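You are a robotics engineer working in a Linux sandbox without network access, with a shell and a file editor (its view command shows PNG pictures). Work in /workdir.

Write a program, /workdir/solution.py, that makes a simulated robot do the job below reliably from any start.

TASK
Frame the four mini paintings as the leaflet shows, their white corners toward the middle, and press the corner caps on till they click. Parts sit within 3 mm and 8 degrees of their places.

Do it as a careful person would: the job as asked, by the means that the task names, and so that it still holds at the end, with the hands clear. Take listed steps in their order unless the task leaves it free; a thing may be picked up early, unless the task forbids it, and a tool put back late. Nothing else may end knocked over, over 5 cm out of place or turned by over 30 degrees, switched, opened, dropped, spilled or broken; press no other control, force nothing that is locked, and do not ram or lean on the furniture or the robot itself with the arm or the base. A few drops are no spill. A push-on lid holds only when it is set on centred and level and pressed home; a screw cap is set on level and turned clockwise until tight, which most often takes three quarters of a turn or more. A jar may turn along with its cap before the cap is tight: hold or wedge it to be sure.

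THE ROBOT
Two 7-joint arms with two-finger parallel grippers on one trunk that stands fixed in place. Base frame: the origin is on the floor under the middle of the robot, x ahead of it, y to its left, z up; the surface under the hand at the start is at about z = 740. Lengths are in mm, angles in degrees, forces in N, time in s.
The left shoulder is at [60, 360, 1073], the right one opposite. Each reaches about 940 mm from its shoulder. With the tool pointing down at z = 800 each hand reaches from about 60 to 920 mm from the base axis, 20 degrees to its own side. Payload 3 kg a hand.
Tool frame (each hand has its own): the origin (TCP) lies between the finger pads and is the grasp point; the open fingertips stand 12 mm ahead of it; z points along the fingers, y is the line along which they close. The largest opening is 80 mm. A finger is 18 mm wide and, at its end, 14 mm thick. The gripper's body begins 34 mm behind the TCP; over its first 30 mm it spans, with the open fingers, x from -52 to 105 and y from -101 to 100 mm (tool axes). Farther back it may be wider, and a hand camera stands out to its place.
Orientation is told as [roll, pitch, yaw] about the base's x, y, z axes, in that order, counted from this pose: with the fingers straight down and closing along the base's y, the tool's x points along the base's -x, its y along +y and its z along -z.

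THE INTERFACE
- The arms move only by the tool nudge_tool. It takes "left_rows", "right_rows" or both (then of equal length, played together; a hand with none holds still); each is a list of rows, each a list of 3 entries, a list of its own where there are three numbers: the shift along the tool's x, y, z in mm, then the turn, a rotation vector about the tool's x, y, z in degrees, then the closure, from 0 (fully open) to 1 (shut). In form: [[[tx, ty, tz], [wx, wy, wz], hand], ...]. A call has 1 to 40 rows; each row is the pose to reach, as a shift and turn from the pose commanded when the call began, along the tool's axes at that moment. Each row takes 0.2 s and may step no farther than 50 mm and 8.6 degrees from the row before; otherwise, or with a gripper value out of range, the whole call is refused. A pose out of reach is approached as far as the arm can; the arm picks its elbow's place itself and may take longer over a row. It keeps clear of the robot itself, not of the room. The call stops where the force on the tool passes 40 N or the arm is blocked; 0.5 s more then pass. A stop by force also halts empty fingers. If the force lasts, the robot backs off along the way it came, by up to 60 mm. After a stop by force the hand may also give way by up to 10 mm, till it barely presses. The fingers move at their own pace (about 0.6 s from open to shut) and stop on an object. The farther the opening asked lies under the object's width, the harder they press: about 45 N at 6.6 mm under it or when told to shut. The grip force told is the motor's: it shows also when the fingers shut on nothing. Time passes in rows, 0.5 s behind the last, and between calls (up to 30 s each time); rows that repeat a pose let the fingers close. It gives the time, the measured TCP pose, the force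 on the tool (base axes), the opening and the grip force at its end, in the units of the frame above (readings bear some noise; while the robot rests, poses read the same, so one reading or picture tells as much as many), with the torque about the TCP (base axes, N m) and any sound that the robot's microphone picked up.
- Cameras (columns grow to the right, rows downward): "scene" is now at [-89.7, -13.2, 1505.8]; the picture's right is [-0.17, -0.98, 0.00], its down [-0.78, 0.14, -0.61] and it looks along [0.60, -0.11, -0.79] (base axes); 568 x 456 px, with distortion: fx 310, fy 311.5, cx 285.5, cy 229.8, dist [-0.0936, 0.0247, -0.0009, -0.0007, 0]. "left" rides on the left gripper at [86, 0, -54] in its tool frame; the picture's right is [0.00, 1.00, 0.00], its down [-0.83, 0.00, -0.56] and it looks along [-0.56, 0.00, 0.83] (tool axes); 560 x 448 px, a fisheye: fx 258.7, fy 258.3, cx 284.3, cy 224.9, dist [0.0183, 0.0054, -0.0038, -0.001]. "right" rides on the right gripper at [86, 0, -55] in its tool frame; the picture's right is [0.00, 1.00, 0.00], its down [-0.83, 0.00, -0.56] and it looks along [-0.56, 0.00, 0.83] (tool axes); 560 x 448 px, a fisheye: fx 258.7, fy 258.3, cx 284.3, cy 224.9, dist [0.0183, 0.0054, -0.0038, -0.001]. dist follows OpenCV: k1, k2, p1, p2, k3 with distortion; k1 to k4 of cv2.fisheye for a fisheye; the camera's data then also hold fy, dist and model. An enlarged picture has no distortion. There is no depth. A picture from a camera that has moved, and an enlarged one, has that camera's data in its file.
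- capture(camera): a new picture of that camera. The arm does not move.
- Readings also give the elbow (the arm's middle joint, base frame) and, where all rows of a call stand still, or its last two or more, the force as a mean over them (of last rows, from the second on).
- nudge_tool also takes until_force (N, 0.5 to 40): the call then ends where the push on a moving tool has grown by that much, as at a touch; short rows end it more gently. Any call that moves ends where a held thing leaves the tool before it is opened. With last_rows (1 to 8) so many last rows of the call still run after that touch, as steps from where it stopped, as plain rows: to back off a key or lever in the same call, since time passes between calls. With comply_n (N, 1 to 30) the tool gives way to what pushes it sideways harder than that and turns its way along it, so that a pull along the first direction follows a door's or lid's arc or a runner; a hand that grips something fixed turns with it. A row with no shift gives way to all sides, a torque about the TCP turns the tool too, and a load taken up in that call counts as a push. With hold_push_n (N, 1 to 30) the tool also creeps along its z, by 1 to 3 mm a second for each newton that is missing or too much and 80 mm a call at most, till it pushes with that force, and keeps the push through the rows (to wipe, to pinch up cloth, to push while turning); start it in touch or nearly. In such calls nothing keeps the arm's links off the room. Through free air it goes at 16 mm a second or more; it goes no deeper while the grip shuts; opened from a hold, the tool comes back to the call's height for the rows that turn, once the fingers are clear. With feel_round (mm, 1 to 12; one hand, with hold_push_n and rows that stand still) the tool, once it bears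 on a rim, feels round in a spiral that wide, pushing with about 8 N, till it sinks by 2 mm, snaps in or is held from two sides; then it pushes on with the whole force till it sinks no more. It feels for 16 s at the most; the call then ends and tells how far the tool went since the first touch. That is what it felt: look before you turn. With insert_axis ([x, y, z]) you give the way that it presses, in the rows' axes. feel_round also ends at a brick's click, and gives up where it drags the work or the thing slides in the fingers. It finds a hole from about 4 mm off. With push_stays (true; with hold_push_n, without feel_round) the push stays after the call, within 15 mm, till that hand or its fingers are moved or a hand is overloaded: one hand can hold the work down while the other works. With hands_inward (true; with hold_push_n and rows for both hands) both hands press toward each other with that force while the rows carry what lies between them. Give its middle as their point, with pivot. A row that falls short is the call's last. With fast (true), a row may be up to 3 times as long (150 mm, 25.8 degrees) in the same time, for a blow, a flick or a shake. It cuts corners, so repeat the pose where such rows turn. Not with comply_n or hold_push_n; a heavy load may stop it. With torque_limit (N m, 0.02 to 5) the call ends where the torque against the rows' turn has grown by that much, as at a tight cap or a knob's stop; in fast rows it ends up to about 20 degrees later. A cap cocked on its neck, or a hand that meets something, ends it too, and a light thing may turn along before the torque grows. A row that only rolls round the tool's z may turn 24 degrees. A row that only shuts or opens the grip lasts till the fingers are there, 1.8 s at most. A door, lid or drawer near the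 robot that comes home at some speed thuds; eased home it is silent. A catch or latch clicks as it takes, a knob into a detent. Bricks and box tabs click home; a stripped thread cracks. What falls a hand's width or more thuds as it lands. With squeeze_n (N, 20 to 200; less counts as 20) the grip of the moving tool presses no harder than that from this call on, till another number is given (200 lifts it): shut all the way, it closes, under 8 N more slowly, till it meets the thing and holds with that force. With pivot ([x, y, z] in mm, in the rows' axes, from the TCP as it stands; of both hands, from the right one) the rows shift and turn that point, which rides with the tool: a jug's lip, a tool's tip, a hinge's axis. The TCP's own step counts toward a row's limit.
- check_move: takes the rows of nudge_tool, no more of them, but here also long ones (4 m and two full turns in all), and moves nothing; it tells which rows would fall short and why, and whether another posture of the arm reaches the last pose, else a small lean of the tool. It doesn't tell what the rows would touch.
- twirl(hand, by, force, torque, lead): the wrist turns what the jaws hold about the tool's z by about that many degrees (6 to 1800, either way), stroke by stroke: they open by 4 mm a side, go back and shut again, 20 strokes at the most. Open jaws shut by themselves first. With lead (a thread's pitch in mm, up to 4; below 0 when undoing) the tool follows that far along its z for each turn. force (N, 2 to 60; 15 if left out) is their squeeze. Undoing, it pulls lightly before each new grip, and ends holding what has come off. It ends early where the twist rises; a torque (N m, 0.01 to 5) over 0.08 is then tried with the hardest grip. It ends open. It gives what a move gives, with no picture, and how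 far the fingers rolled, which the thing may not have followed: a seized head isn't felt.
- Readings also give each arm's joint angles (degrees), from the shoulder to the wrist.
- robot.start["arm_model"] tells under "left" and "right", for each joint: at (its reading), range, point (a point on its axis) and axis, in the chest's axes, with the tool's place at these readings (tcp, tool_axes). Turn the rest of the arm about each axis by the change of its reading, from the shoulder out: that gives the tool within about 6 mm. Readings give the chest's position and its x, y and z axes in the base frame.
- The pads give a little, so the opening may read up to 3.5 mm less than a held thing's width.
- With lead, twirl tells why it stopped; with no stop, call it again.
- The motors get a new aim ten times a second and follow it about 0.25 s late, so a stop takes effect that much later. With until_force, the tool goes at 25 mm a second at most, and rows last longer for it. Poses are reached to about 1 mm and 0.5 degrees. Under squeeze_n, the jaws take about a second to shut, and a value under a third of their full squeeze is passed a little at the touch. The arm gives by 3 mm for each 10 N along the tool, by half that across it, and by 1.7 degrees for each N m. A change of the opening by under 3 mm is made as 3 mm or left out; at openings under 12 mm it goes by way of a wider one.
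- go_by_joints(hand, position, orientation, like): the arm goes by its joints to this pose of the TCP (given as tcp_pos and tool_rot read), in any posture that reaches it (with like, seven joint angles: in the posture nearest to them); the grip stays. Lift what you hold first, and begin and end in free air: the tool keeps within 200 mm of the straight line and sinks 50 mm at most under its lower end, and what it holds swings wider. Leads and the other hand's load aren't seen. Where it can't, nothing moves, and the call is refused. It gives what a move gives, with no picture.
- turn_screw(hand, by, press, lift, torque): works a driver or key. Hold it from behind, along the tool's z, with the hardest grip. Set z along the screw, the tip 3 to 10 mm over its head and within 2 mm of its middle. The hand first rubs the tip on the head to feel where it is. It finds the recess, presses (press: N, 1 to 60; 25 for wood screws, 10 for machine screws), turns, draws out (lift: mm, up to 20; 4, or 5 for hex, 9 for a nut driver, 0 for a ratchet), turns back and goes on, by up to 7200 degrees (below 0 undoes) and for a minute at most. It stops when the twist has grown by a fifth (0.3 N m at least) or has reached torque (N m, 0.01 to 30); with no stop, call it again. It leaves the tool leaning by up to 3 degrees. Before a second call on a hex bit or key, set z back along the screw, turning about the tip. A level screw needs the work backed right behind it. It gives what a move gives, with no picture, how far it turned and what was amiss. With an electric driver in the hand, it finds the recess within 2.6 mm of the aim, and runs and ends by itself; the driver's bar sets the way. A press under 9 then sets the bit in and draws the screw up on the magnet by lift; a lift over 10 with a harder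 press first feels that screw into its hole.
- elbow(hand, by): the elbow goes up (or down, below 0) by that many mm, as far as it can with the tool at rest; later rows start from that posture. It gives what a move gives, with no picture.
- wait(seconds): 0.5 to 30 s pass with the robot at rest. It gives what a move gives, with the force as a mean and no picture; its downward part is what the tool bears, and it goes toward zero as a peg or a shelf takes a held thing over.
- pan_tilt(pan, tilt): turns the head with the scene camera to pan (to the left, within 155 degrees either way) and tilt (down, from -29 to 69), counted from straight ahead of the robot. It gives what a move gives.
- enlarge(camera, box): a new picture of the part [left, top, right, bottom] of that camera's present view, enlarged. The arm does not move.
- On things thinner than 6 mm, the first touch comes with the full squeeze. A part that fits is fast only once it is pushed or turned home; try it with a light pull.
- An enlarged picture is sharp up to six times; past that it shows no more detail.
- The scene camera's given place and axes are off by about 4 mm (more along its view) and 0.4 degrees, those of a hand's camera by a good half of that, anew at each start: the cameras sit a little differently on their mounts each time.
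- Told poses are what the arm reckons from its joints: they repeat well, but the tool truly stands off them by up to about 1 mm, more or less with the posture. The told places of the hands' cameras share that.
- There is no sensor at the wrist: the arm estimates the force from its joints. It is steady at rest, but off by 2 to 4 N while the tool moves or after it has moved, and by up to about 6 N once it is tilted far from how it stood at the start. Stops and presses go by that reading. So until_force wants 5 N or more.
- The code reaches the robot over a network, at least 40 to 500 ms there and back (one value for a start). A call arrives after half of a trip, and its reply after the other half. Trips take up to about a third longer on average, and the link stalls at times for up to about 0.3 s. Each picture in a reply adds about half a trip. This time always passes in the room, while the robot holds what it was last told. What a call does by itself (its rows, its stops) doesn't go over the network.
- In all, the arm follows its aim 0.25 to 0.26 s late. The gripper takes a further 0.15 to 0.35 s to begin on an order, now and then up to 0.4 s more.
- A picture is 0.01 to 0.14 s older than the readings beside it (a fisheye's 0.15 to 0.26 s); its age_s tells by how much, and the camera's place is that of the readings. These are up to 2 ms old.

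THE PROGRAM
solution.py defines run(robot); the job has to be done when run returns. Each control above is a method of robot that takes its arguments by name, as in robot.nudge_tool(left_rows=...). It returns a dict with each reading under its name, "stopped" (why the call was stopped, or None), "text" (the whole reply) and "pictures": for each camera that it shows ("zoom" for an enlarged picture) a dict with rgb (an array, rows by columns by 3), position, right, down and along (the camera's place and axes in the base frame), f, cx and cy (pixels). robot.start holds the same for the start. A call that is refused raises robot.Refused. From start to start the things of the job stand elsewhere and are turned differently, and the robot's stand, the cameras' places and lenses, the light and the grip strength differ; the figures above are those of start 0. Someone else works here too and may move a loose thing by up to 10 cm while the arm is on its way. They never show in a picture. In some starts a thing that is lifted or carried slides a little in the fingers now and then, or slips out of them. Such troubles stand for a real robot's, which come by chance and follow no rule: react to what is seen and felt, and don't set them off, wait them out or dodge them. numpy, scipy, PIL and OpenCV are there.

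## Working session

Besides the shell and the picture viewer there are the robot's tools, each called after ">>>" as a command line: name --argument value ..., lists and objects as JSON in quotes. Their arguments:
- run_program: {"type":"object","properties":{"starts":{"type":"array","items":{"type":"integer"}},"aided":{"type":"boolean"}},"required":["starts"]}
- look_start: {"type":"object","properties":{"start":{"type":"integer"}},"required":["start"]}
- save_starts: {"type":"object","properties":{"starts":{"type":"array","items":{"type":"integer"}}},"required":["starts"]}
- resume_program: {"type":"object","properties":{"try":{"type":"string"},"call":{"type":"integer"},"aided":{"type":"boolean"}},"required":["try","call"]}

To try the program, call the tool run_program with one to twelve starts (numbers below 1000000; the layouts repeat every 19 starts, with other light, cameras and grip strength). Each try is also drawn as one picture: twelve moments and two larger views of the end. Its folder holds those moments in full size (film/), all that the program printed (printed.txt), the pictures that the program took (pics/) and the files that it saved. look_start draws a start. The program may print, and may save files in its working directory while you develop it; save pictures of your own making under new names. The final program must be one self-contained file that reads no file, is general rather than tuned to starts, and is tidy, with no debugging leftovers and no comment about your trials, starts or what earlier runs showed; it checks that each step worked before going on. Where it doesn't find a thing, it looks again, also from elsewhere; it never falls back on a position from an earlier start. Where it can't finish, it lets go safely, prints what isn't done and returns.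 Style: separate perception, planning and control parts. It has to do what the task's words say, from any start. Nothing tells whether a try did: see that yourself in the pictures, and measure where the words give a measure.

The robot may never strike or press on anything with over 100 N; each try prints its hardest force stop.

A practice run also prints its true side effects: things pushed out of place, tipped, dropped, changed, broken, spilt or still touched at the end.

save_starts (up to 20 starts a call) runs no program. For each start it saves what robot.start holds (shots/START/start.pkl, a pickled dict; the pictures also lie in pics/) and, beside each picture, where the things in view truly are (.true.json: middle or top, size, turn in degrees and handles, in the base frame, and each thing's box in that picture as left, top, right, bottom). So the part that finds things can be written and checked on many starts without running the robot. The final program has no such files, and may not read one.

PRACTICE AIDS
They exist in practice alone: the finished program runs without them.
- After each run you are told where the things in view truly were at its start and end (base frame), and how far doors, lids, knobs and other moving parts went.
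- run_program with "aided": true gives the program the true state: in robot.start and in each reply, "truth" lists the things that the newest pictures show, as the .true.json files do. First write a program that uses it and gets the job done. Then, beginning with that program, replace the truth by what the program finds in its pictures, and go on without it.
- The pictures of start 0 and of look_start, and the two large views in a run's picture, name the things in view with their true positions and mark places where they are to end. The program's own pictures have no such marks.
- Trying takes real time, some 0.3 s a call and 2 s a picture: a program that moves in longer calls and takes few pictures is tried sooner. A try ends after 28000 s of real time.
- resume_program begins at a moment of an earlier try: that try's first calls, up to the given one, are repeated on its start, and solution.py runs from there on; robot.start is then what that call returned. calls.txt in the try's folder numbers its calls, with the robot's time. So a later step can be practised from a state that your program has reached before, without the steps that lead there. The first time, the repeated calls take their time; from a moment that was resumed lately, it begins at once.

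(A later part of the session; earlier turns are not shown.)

View /workdir/v/corners.png

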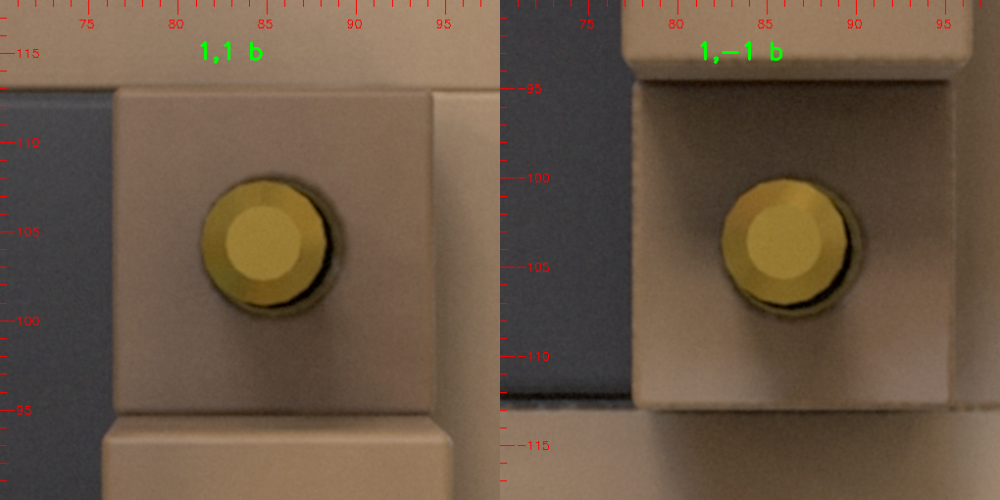

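```bash
cd /workdir && wc -l src/*.py && cat build.sh && cat src/h_control.py
```

```text
   192 src/a_geometry.py
    85 src/c_robot.py
   272 src/d_picture.py
   189 src/e_kit.py
   634 src/f_find.py
   429 src/g_plan.py
   169 src/h_control.py
   455 src/i_job.py
  2425 total
#!/bin/sh
cd /workdir; cat src/a_geometry.py src/c_robot.py src/d_picture.py src/e_kit.py src/f_find.py src/g_plan.py src/h_control.py src/i_job.py "$@" > solution.py


# ======================================================================================
# Control: the hands
# ======================================================================================

class Setback(Exception):
    """A step went otherwise than planned. The job then looks again and tries anew."""


@dataclass
class Load:
    """A part between the jaws, with the tool's pose in the part's frame."""

    part: Part
    grip: np.ndarray
    width: float
    tries: int = 0


class Hand:
    """One arm with its gripper and its camera. pose is where the tool is, aim where it was last told to be."""

    def __init__(self, robot, side):
        self.robot, self.side = robot, side
        self.outward = 1 if side == 'left' else -1
        self.kinematics = Kinematics(robot.start, side)
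        self.reach = Reach(self.kinematics)
        self.load, self.parked, self.opening, self.clicks = None, False, 80.0, 0
        self.read(robot.start)
        self.aim = self.pose
        self.lens = robot.start['pictures'][side]
        self.mount = self.told_mount = inverse(self.pose) @ told_frame(self.lens)
        self.grey, self.pad_pictures, self.calibrated = np.full(3, 100.0), [], False

    def read(self, reply):
        angles = Rotation.from_euler('xyz', reply[f'{self.side}_tool_rot'], degrees=True)
        self.pose = pose(angles.as_matrix() @ TOOL_DOWN, reply[f'{self.side}_tcp_pos'])
        self.gap = reply[f'{self.side}_finger_gap']
        self.joints = np.array(reply[f'{self.side}_joint angles'])
        self.clicks += any(line.startswith('heard') and ('snap' in line or 'click' in line)
                           for line in reply['text'].splitlines())
        if self.load:
            self.load.part.frame = self.pose @ inverse(self.load.grip)

    def body(self):
        """The hand and its load, in the tool's frame."""
        if self.load:
            return HAND + finger_boxes(self.gap) + self.load.part.kind.box.moved(inverse(self.load.grip))
        return HAND + finger_boxes(*sorted((self.gap, self.opening)))

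    def holds_load(self):
        return -4 < self.gap - self.load.width < 2.5

    def check_load(self):
        if self.load and not self.holds_load():
            raise Setback('the part has slipped')

    def rows(self, path):
        rows, before = [], np.zeros(3)
        for step in inverse(self.aim) @ np.array(path):
            short = rotvec(step)
            before = min(short, short - 360 * unit(short), key=lambda vector: np.linalg.norm(vector - before))
            rows.append([step[:3, 3].tolist(), before.tolist(), 1 - self.opening / 80])
        return {f'{self.side}_rows': rows}

    def can_follow(self, path):
        try:
            return 'every row is in reach' in self.robot.check_move(**self.rows(path))['text']
        except self.robot.Refused:
            return False

    def play(self, path, **options):
        """One call of nudge_tool. Returns why it was stopped, or None."""
        reply = self.robot.nudge_tool(**self.rows(path), **options)
        self.read(reply)
        distance, angle = apart(self.pose, path[-1])
        arrived = not reply['stopped'] and 'hold_push_n' not in options and distance < 1.2 and angle < 1
        self.aim = mixed(path[-1], self.pose, 0.4) if arrived else self.pose
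        self.parked = False
        return reply['stopped']

    def go(self, *path, pace=45.0):
        """Go through the poses of a free path."""
        steps = dense([self.aim, *path], pace) + [path[-1]]
        for rows in (steps[first:first + 32] for first in range(0, len(steps), 32)):
            stopped = self.play(rows)
            if not stopped and 3 < apart(self.pose, rows[-1])[0] < 15:
                stopped = self.play(dense([self.aim, rows[-1]], pace) + rows[-1:])
            self.check_load()
            distance, angle = apart(self.pose, rows[-1])
            if stopped or distance > 6 or angle > 3:
                self.reach.failed.append(path[-1])
                raise Setback(stopped or 'the arm fell short')

    def align(self, goal):
        """Go to a pose nearby as exactly as the arm can, and let the fingers get to their opening."""
        for _ in range(3):
            self.go(goal, pace=15)
            if max(apart(self.pose, goal)) < 0.4 and (self.load or abs(self.gap - self.opening) < 1):
                break

    def lower(self, goal, force):
        """Go slowly toward a pose until the hand meets that force. Returns how far it stays above the pose."""
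        self.play(dense([self.aim, goal], 2.5)[:40], until_force=force)
        self.check_load()
        return self.pose[2, 3] - goal[2, 3]

    def lean(self, way):
        """Go a few millimetres sideways, until the load meets something."""
        self.play(dense([self.aim, shift(*3.5 * way) @ self.aim], 0.7), until_force=6)

    def rub(self, offsets, force):
        """Go through level offsets from here while bearing down with a force."""
        self.play([shift(*offset) @ self.aim for offset in offsets], hold_push_n=force)

    def feel_round(self, radius):
        """Bear down on what the load rests on and circle until it sinks."""
        self.play([self.aim] * 3, hold_push_n=10, feel_round=radius, insert_axis=(-self.aim[2, :3]).tolist())
        self.check_load()

    def set_opening(self, opening, **options):
        self.opening = float(np.clip(opening, 0, 80))
        self.play([self.aim], **options)

    def grip(self, load):
        """Shut the jaws on a part. Returns whether they came to rest at its width."""
        self.set_opening(0, squeeze_n=45 if load.part.kind.slender else 30)
        if self.gap > load.width + 0.5:
            self.set_opening(0)
        self.load = load
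        load.part.held = self.holds_load()
        if not load.part.held:
            self.load = None
        return load.part.held

    def release(self, opening):
        self.load.part.held, self.load = False, None
        for _ in range(3):
            self.set_opening(opening)
            if self.gap > opening - 1.2:
                break

    def raise_elbow(self):
        """Lift the elbow again if it has swung out to the side."""
        if abs(self.joints[2]) > 35:
            self.read(self.robot.elbow(hand=self.side, by=200))

    def enlarged(self, points):
        whole = Picture(self.lens, self.pose @ self.mount)
        pixels = whole.project(points)[0]
        middle, half = (pixels.min(0) + pixels.max(0)) / 2, np.clip(np.ptp(pixels, axis=0).max() / 2, 40, 150)
        low = np.clip(middle - half, 0, whole.size - 2 * half)
        return self.robot.enlarge(camera=self.side, box=[int(v) for v in (*low, *(low + 2 * half))])['pictures']['zoom']

    def look(self, points=None):
        """A picture from the hand's camera, enlarged to the given points if there are any."""
        shot = self.robot.capture(camera=self.side)['pictures'][self.side] if points is None else self.enlarged(points)
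        blinds = (finger_boxes(self.gap).grown(0.5) + PALM).moved(self.pose)
        return Picture(shot, self.pose @ self.mount, blinds, self.grey)

    def calibrate(self):
        """Work out where the camera truly sits, from how it has seen the wide open fingers, now and before."""
        for side in (-1, 1):
            pad = Boxes.spanning((-12, 12, *sorted((side * 34, side * 56)), -9, 15)).moved(self.pose)
            self.pad_pictures.append(Picture(self.enlarged(pad.corners()), self.told_mount))
        seen, score = find_pads(self.pad_pictures)
        self.mount = inverse(seen) @ self.told_mount
        self.calibrated = score > 0.7 and len(self.pad_pictures) >= 4
```

```bash
cd /workdir && cat src/i_job.py
```

```text
# ======================================================================================
# Control: the job
# ======================================================================================

class Unfinished(Exception):
    """The job cannot go on."""


class Job:
    SURVEY_POINTS = ((-110, 150), (70, 150), (70, 380), (-110, 380))
    LOOK_HEIGHTS = (70, 28, 28, 28)
    MOST_STEPS = 220

    def __init__(self, robot):
        self.robot = robot
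        self.hands = [Hand(robot, side) for side in ('left', 'right')]
        self.scene = Scene(find_board_roughly(Picture(robot.start['pictures']['scene']))[0])
        self.planner = Planner(self.scene, self.hands)
        self.survey_distances = iter((300, 250, 340, 280, 230, 320))
        self.falls = []

    # ---------------------------------------------------------------------------------- moving about

    def travel(self, hand, goal, *then):
        """Bring a hand to a pose, if it can also go on from there through the poses in then."""
        other = self.planner.other(hand)
        if not other.parked and not other.load:
            self.park(other)
        if not self.follow_route(hand, goal, *then):
            hand.reach.failed.append(goal)
            raise Setback('no way there')

    def follow_route(self, hand, goal, *then):
        for path in itertools.islice(self.planner.routes(hand, goal), 4):
            if hand.can_follow([*path, *then]):
                hand.go(*path)
                hand.raise_elbow()
                return True
        return False

    def park(self, hand):
        if not any(self.follow_route(hand, goal) for goal in self.planner.parking(hand)):
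            raise Setback('no way to the side')
        hand.parked = True

    def rise(self, hand, height):
        """Lift a hand straight up, slowly at first."""
        start = hand.aim
        hand.go(*[raised(start, step) for step in (3, 8, 16) if step < height], raised(start, height), pace=25)

    def recover(self):
        """After a setback, find out what the hands still hold and bring them clear of the table."""
        for hand in self.hands:
            if hand.parked:
                continue
            hand.play([hand.aim] * 5)
            if hand.load and hand.gap < 4:
                self.falls.append((hand, np.array([*hand.load.part.frame[:2, 3], self.scene.board[2, 3] + 20])))
                self.scene.parts.remove(hand.load.part)
                hand.load = None
            elif hand.load and not hand.holds_load():
                hand.load.width, hand.load.tries = hand.gap, MOST_TRIES
            lowest = apply(hand.aim, hand.body().corners())[:, 2].min() - self.scene.board[2, 3]
            if lowest < CRUISE_HEIGHT - 10:
                hand.play(dense([hand.aim, raised(hand.aim, CRUISE_HEIGHT - lowest)], 10))

    # ---------------------------------------------------------------------------------- looking

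    def view(self, hand, point, distance, earlier=()):
        """Bring a hand's camera to look at a point, from another side than in the earlier pictures."""
        hand.opening = 80.0
        for _ in range(3):
            cost, tool = self.planner.view(hand, point, distance, earlier)
            try:
                if np.isfinite(cost):
                    return self.travel(hand, tool)
            except Setback:
                self.recover()
        raise Setback('no view')

    def best_viewer(self, point, distance):
        return min(self.hands, key=lambda hand: self.planner.view(hand, point, distance)[0] + hand.parked)

    def look_round(self, hand, distance):
        """Pictures of a hand's half of the table. The first ones also serve to calibrate its camera."""
        taken = []
        for x, y in self.SURVEY_POINTS:
            try:
                self.view(hand, apply(self.scene.board, (x, y * hand.outward, 5)), distance)
            except Setback:
                continue
            if not hand.calibrated:
                hand.calibrate()
            taken.append((hand.look(), hand.mount))
        for picture, mount in taken:
            picture.frame = picture.frame @ inverse(mount) @ hand.mount
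        return [picture for picture, _ in taken]

    def survey(self, distance):
        """Look over the table with both hands, and find the board, the leaflet and all loose parts anew."""
        scene = self.scene
        pictures = {hand: self.look_round(hand, distance) for hand in self.hands}
        views = [picture for hand in self.hands for picture in pictures[hand]]
        scene.parts = [part for part in scene.parts if part.place is not None]
        board = register(views, scene.surveyed_board, scene.lying()) if views else scene.board
        if support(BOARD, board, views, scene.lying())[0] < 0.3:
            return self.overview()
        scene.move_board(board, surveyed=True)
        for hand in self.hands:
            if pictures[hand]:
                hand.grey = np.median([board_grey(picture, board) for picture in pictures[hand]], axis=0)
            for picture in pictures[hand]:
                picture.grey = hand.grey
        leaflet = find_leaflet(views, board)
        if leaflet is not None:
            scene.leaflet = leaflet_boxes().moved(inverse(board) @ leaflet)
        scene.parts += find_parts(views, scene, scene.spots())

    def overview(self):
        """Look for the board with the head's camera, with the hands out of its way."""
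        self.withdraw()
        found = []
        for pan in (-20, 20, 0):
            self.robot.pan_tilt(pan=pan, tilt=52)
            found.append(find_board_roughly(Picture(self.robot.capture(camera='scene')['pictures']['scene'])))
        self.scene.move_board(max(found, key=lambda entry: entry[1])[0], surveyed=True)

    def anchor(self, picture):
        """Make the scene agree with where a picture shows the board."""
        scene = self.scene
        board = fit(BOARD, scene.surveyed_board, [picture], (1.5, 1.5, 0.6, 0.01, 0.01, 0.15), (4, 2.5, 1.2), scene.lying())
        if support(BOARD, board, [picture], scene.lying())[0] > 0.3:
            scene.move_board(board)

    def search_near(self, hand, point):
        """Look for the missing parts round a point, first from where the hand is and then from several sides."""
        scene, pictures, missing = self.scene, [], len(self.scene.missing())
        for distance, least in ((None, 0.55), (240, 0.5), (200, 0.4), (200, 0.0)):
            if distance:
                self.view(hand, point, distance, pictures[1:])
            pictures.append(hand.look())
            self.anchor(pictures[-1])
            scene.parts += [part for part in find_parts(pictures, scene, scene.spots(point)) if scene.belief(part) > least]
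            if len(scene.missing()) < missing:
                break

    def inspect(self, hand, part, pictures):
        """Take a close picture of a loose part, add it to the hand's pictures, and settle the part's pose by them.

        If the first one leaves a doubt, another is taken from a different side.
        """
        if not pictures:
            self.anchor(hand.look())
        pictures.append(hand.look(part.kind.box.grown(14).moved(part.frame).corners()))
        seen = examine(part, pictures, self.scene)
        if seen.score < clear_score(part.kind):
            hand.reach.failed.append(hand.pose)
            self.scene.refute(part)
            self.recover()
            self.search_near(hand, part.frame[:3, 3])
            raise Setback('the part is not where it was')
        part.frame = seen.frame
        if seen.score < SURE_SCORE and len(pictures) == 1:
            self.view(hand, part.frame[:3, 3], 150, pictures)
            self.inspect(hand, part, pictures)

    # ---------------------------------------------------------------------------------- taking a part

    def choose(self, parts):
        """The loose part to deal with next: one that lies well, near the hand at work."""
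        def trouble(part):
            distance = min(np.linalg.norm(part.frame[:2, 3] - hand.pose[:2, 3]) + 400 * hand.parked for hand in self.hands)
            off = self.scene.overhang(part) > -5
            return 2 * part.setbacks + (off or tilt(part.frame) > 5) - (part.detours > 0) + distance / 1000

        return min(parts, key=trouble)

    def fetch(self, part):
        """Go to a loose part, looking at it on the way down, and take it."""
        def hidden(hand, tool):
            return not part.kind.slender and self.planner.hidden(hand, tool, part.frame[:3, 3]) > 0.3

        move, pictures = self.planner.first_move(part), {hand: [] for hand in self.hands}
        if move is None or self.scene.place_under(part) or hidden(move.hand, raised(move.hold.tool, self.LOOK_HEIGHTS[0])):
            hand = move.hand if move else self.best_viewer(part.frame[:3, 3], 150)
            self.view(hand, part.frame[:3, 3], 150)
            self.inspect(hand, part, pictures[hand])
            if self.scene.place_under(part) and part.setbacks < 3:
                return self.confirm(hand, part, *self.scene.place_under(part), False)
            move = self.planner.first_move(part)
        for height in self.LOOK_HEIGHTS:
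            if move is None:
                break
            hand = move.hand
            hand.opening = move.hold.opening
            self.travel(hand, raised(move.hold.tool, height), move.hold.tool)
            if not (pictures[hand] and hidden(hand, hand.pose)):
                self.inspect(hand, part, pictures[hand])
            move = self.planner.first_move(part)
            if move and move.hand is hand and height < 40 and in_line(move.hold.tool, hand.pose):
                return self.drag(move, part) if move.dragged else self.take(hand, part, move.hold)
        raise Setback('no good hold')

    def take(self, hand, part, hold):
        hand.opening = hold.opening
        hand.align(raised(hold.tool, 24))
        if hand.lower(hold.tool, 8) < 2.5:
            miss = (inverse(hold.tool) @ hand.pose)[:3, 3] * (1, 0, 1)
            if hand.grip(Load(part, hold.grip @ shift(*miss), hold.width)):
                return self.rise(hand, 30)
            hand.set_opening(hold.opening)
        hand.reach.failed.append(hold.tool)
        raise Setback('the jaws did not get the part')

    def drag(self, move, part):
        """Draw a part over the table under the tips of the shut fingers."""
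        hand, pull = move.hand, (move.target - part.frame)[:3, 3]
        hand.align(raised(move.hold.tool, 10))
        if abs(hand.lower(raised(move.hold.tool, -5), 6) - 5) > 4:
            raise Setback('the fingers did not come down on the part')
        start = hand.pose
        hand.rub(np.outer([0, 0, *np.linspace(0, 1, 12), 1], pull), 6)
        part.frame = shift(*(hand.pose - start)[:2, 3]) @ part.frame
        part.detours += 1
        self.rise(hand, 45)

    # ---------------------------------------------------------------------------------- bringing it somewhere

    def deliver(self, hand):
        """Make one move with the part that a hand holds."""
        move = self.planner.next_move(hand)
        if move is None:
            raise Unfinished(f'there is nowhere to put a {hand.load.part.kind.name}')
        if move.place is not None:
            self.fit_in(move)
        elif move.takeover is not None:
            self.hand_over(move)
        else:
            self.set_down(move)

    def check_grip(self, hand, pictures):
        load = hand.load
        grip, score = measure_grip(load.part.kind, hand.pose, load.grip, pictures)
        if score > 0.3:
            load.grip, load.part.frame = grip, hand.pose @ inverse(grip)

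    def set_down(self, move):
        """Put the held part on a free spot. If it keeps touching too early, it hangs lower in the jaws than it seemed."""
        hand, load, part = move.hand, move.hand.load, move.hand.load.part
        tool = move.target @ load.grip
        self.travel(hand, raised(tool, 22), tool)
        load.tries += 1
        if hand.lower(raised(tool, -1), 6) > 3 + 3 * load.tries:
            hand.reach.failed.append(tool)
            raise Setback('the spot is not free')
        hand.release(move.opening)
        part.frame = at_rest(part.kind, part.frame, self.scene.board)
        part.detours += 1
        self.rise(hand, 45)

    def hand_over(self, move):
        giver, taker, load = move.hand, self.planner.other(move.hand), move.hand.load
        kind, hold = load.part.kind, move.takeover
        self.travel(giver, move.target @ load.grip)
        taker.opening = hold.opening
        tool = load.part.frame @ hold.grip
        self.travel(taker, tool @ shift(z=-60), tool)
        screens = (HAND + finger_boxes(giver.gap)).moved(giver.pose)
        frame = fit(kind.shape, load.part.frame, [taker.look()], (3, 3, 3, 2, 2, 2), (6, 4, 2, 1), screens)
        tool = frame @ hold.grip
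        taker.align(tool @ shift(z=-25))
        taker.lower(tool, 8)
        if apart(taker.pose, tool)[0] > 3 or not taker.grip(Load(load.part, hold.grip, hold.width)):
            load.part.held = True
            taker.set_opening(hold.opening)
            taker.go(taker.aim @ shift(z=-60), pace=15)
            taker.reach.failed.append(tool)
            raise Setback('the other hand did not get the part')
        giver.release(move.opening)
        load.part.held = True
        giver.go(giver.aim @ shift(z=-15), giver.aim @ shift(z=-70), pace=20)
        self.park(giver)

    def sight_place(self, hand, end):
        """Measure the held part and the board in the same pictures. Returns where the part has to go."""
        kind, scene = hand.load.part.kind, self.scene
        if kind.slender:
            focus = apply(hand.pose, grid([0, 95], [-25, 25], [0, 40]))
        else:
            focus = (kind.box.grown(6).moved(hand.load.part.frame) + kind.box.grown(10).moved(scene.board @ end)).corners()
        pictures = [hand.look(), hand.look(focus)]
        self.check_grip(hand, pictures)
        occluders = scene.lying().grown(0.5) + hand.load.part.solids.grown(1)
        scene.move_board(fit(BOARD, scene.surveyed_board, pictures, (2, 2, 1, 0.01, 0.01, 0.2), (4, 2.5, 1.2), occluders))
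        board = fit(BOARD, scene.board, pictures, (1, 1, 1, 0.3, 0.3, 0.1), (2, 1.2, 1), occluders)
        if kind is CAP or kind.slender:
            near = pictures[0].eye if kind.slender else hand.pose[:3, 3]
            tip = min((board @ shift(*pin) for pin in PINS if pin[2] == POST_TOP), key=lambda tip: np.linalg.norm(tip[:3, 3] - near))
            picture = hand.look(Boxes(tip, (12, 12, 6)).corners()) if kind.slender else pictures[1]
            post, score = find_post(tip, [picture], hand.load.part.solids)
            board = post @ inverse(tip) @ board if score > 0.45 else board
        return board @ end

    def fit_in(self, move):
        """Set the held part on its place, let go, and see that it sits there."""
        hand, load = move.hand, move.hand.load
        part, kind = load.part, load.part.kind
        end, planned = inverse(self.scene.board) @ move.target, move.target @ load.grip
        outward = unit((move.target - self.scene.board)[:3, 3] * (1, 1, 0))
        self.travel(hand, shift(*-26 * outward * kind.slender) @ raised(planned, kind.lead + 14), planned)
        load.tries += 1
        target = self.sight_place(hand, end)
        tool = target @ load.grip
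        if not in_line(tool, planned, 6, 6) or abs(tool - planned)[2, 3] > 5:
            return
        if kind.slender:
            hand.go(raised(tool, kind.lead + 14), pace=15)
        hand.align(raised(tool, kind.lead + 3))
        hand.clicks = 0
        if not (self.sink_rail(hand, tool, outward) if kind.slender else self.sink(hand, tool, 5.5 if kind is CAP else 3.0)):
            self.rise(hand, (raised(tool, kind.lead + 14) - hand.pose)[2, 3])
            return
        clicked = kind is CAP and self.press_cap(hand)
        hand.release(move.opening)
        self.rise(hand, 60)
        self.confirm(hand, part, move.place, target, clicked)

    def sink(self, hand, tool, slack, beyond=4.0):
        """Lower the held part over its pins, feeling for them if need be. Returns whether it got to within slack."""
        if hand.lower(raised(tool, -beyond), 7) - beyond < slack:
            return True
        hand.feel_round(3)
        if (hand.pose - tool)[2, 3] < slack:
            return True
        return hand.lower(raised(hand.aim, (tool - hand.aim)[2, 3] - beyond), 7) - beyond < slack

    def sink_rail(self, hand, tool, outward):
        """Thread a rail on its posts, and lean it outward on them before it goes down, so that the laps clear each other."""
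        if not self.sink(hand, raised(tool, 14.5), 3.0, 0.0):
            return False
        hand.lean(outward)
        if hand.lower(raised(hand.aim, (tool - hand.aim)[2, 3] - 4), 8) - 4 > 3:
            along = np.cross(EZ, outward)
            hand.rub([outward + step * along for step in (0, 1.2, 2.4, 2.4, 0, -2.4, -2.4, 0, 2.4, 2.4, 0, -2.4, -2.4, 0, 0, 0)], 12)
        return (hand.pose - tool)[2, 3] < 3

    def press_cap(self, hand):
        """Push the held cap down until it clicks."""
        for force in (20, 28):
            if not hand.clicks:
                hand.lower(raised(hand.aim, -14), force)
        return hand.clicks > 0

    def confirm(self, hand, part, place, target, clicked):
        """See whether a part that was let go sits on its place. It is pressed if it stands proud or has yet to click."""
        kind = part.kind
        least = 0.3 if clicked else SURE_SCORE if kind is CAP else 0.45
        for pressed in (False, True):
            pictures = [hand.look(kind.box.grown(10).moved(target).corners())] + [hand.look() for _ in range(kind.slender)]
            seen = find_seated(part, target, pictures, self.scene)
            corners = apply(seen.frame, kind.box.corners()) - apply(target, kind.box.corners())
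            proud, aside = corners[:, 2].max(), np.linalg.norm((seen.frame - target)[:2, 3])
            there = seen.score > least and aside < 3.5 and apart(seen.frame, target)[1] < 30
            home = proud < 2.8 if clicked or kind is not CAP else pressed and abs(proud) < 1.5
            if there and home:
                part.frame, part.place = self.scene.board @ place, place
                return
            if pressed or not there:
                break
            clicked = self.press_home(hand, seen) or clicked
        part.frame = seen.frame
        raise Setback('the part does not sit on its place')

    def press_home(self, hand, part):
        """Press on the highest part of a part's top with the shut fingers. Returns whether it clicked."""
        start, kind = hand.aim, part.kind
        tops = apply(part.frame, grid([-0.5, 0.5] if kind.slender else [0], [0], [1]) * kind.half)
        tool = pose(swing(start[:3, 2], -EZ) @ start[:3, :3], tops[np.argmax(tops[:, 2])] + 12 * EZ)
        hand.opening, hand.clicks = 0.0, 0
        hand.go(raised(tool, 40))
        hand.align(raised(tool, 8))
        hand.lower(raised(tool, -kind.lead - 10), 30 if kind is CAP else 15)
        hand.go(raised(tool, 40), start)
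        return hand.clicks > 0

    # ---------------------------------------------------------------------------------- the whole

    def advance(self):
        """Take the next step: bring a held part somewhere, fetch a loose one, or look for one."""
        holder = next((hand for hand in self.hands if hand.load), None)
        if holder:
            self.deliver(holder)
        elif self.falls:
            self.search_near(*self.falls.pop())
        elif self.scene.due():
            part = self.choose(self.scene.due())
            if part.setbacks > 12:
                raise Unfinished(f'a {part.kind.name} cannot be taken')
            part.setbacks += 1
            self.fetch(part)
            part.setbacks -= 1
        else:
            distance = next(self.survey_distances, None)
            if distance is None:
                raise Unfinished('a part cannot be found')
            self.survey(distance)

    def assemble(self):
        for _ in range(self.MOST_STEPS):
            if not self.scene.step():
                return
            try:
                self.advance()
            except (Setback, self.robot.Refused):
                self.recover()
        raise Unfinished('too many tries failed')

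    def let_go(self, hand):
        """Put down whatever a hand still holds: on a free spot or, failing that, right below it."""
        for _ in range(3):
            move = hand.load and self.planner.putting_away(hand)
            try:
                if move:
                    self.set_down(move)
            except Setback:
                self.recover()
        if hand.load:
            hand.play(dense([hand.aim, raised(hand.aim, self.scene.board[2, 3] - 20 - hand.aim[2, 3])], 10)[:40], until_force=6)
            hand.release(hand.gap + 10)
            self.recover()

    def withdraw(self):
        """Bring both hands off to the sides, as far as they can get there."""
        for hand in self.hands * 2:
            try:
                if not hand.parked:
                    self.park(hand)
            except Setback:
                self.recover()

    def do(self):
        try:
            self.assemble()
        except Unfinished as reason:
            for hand in self.hands:
                self.let_go(hand)
            left = [f'{len(self.scene.free_places(kind))} x {kind.name}' for kind in KINDS if self.scene.free_places(kind)]
            print(f'Not finished: {reason}. Not fitted: {", ".join(left)}.')
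        self.withdraw()


def run(robot):
    Job(robot).do()
```

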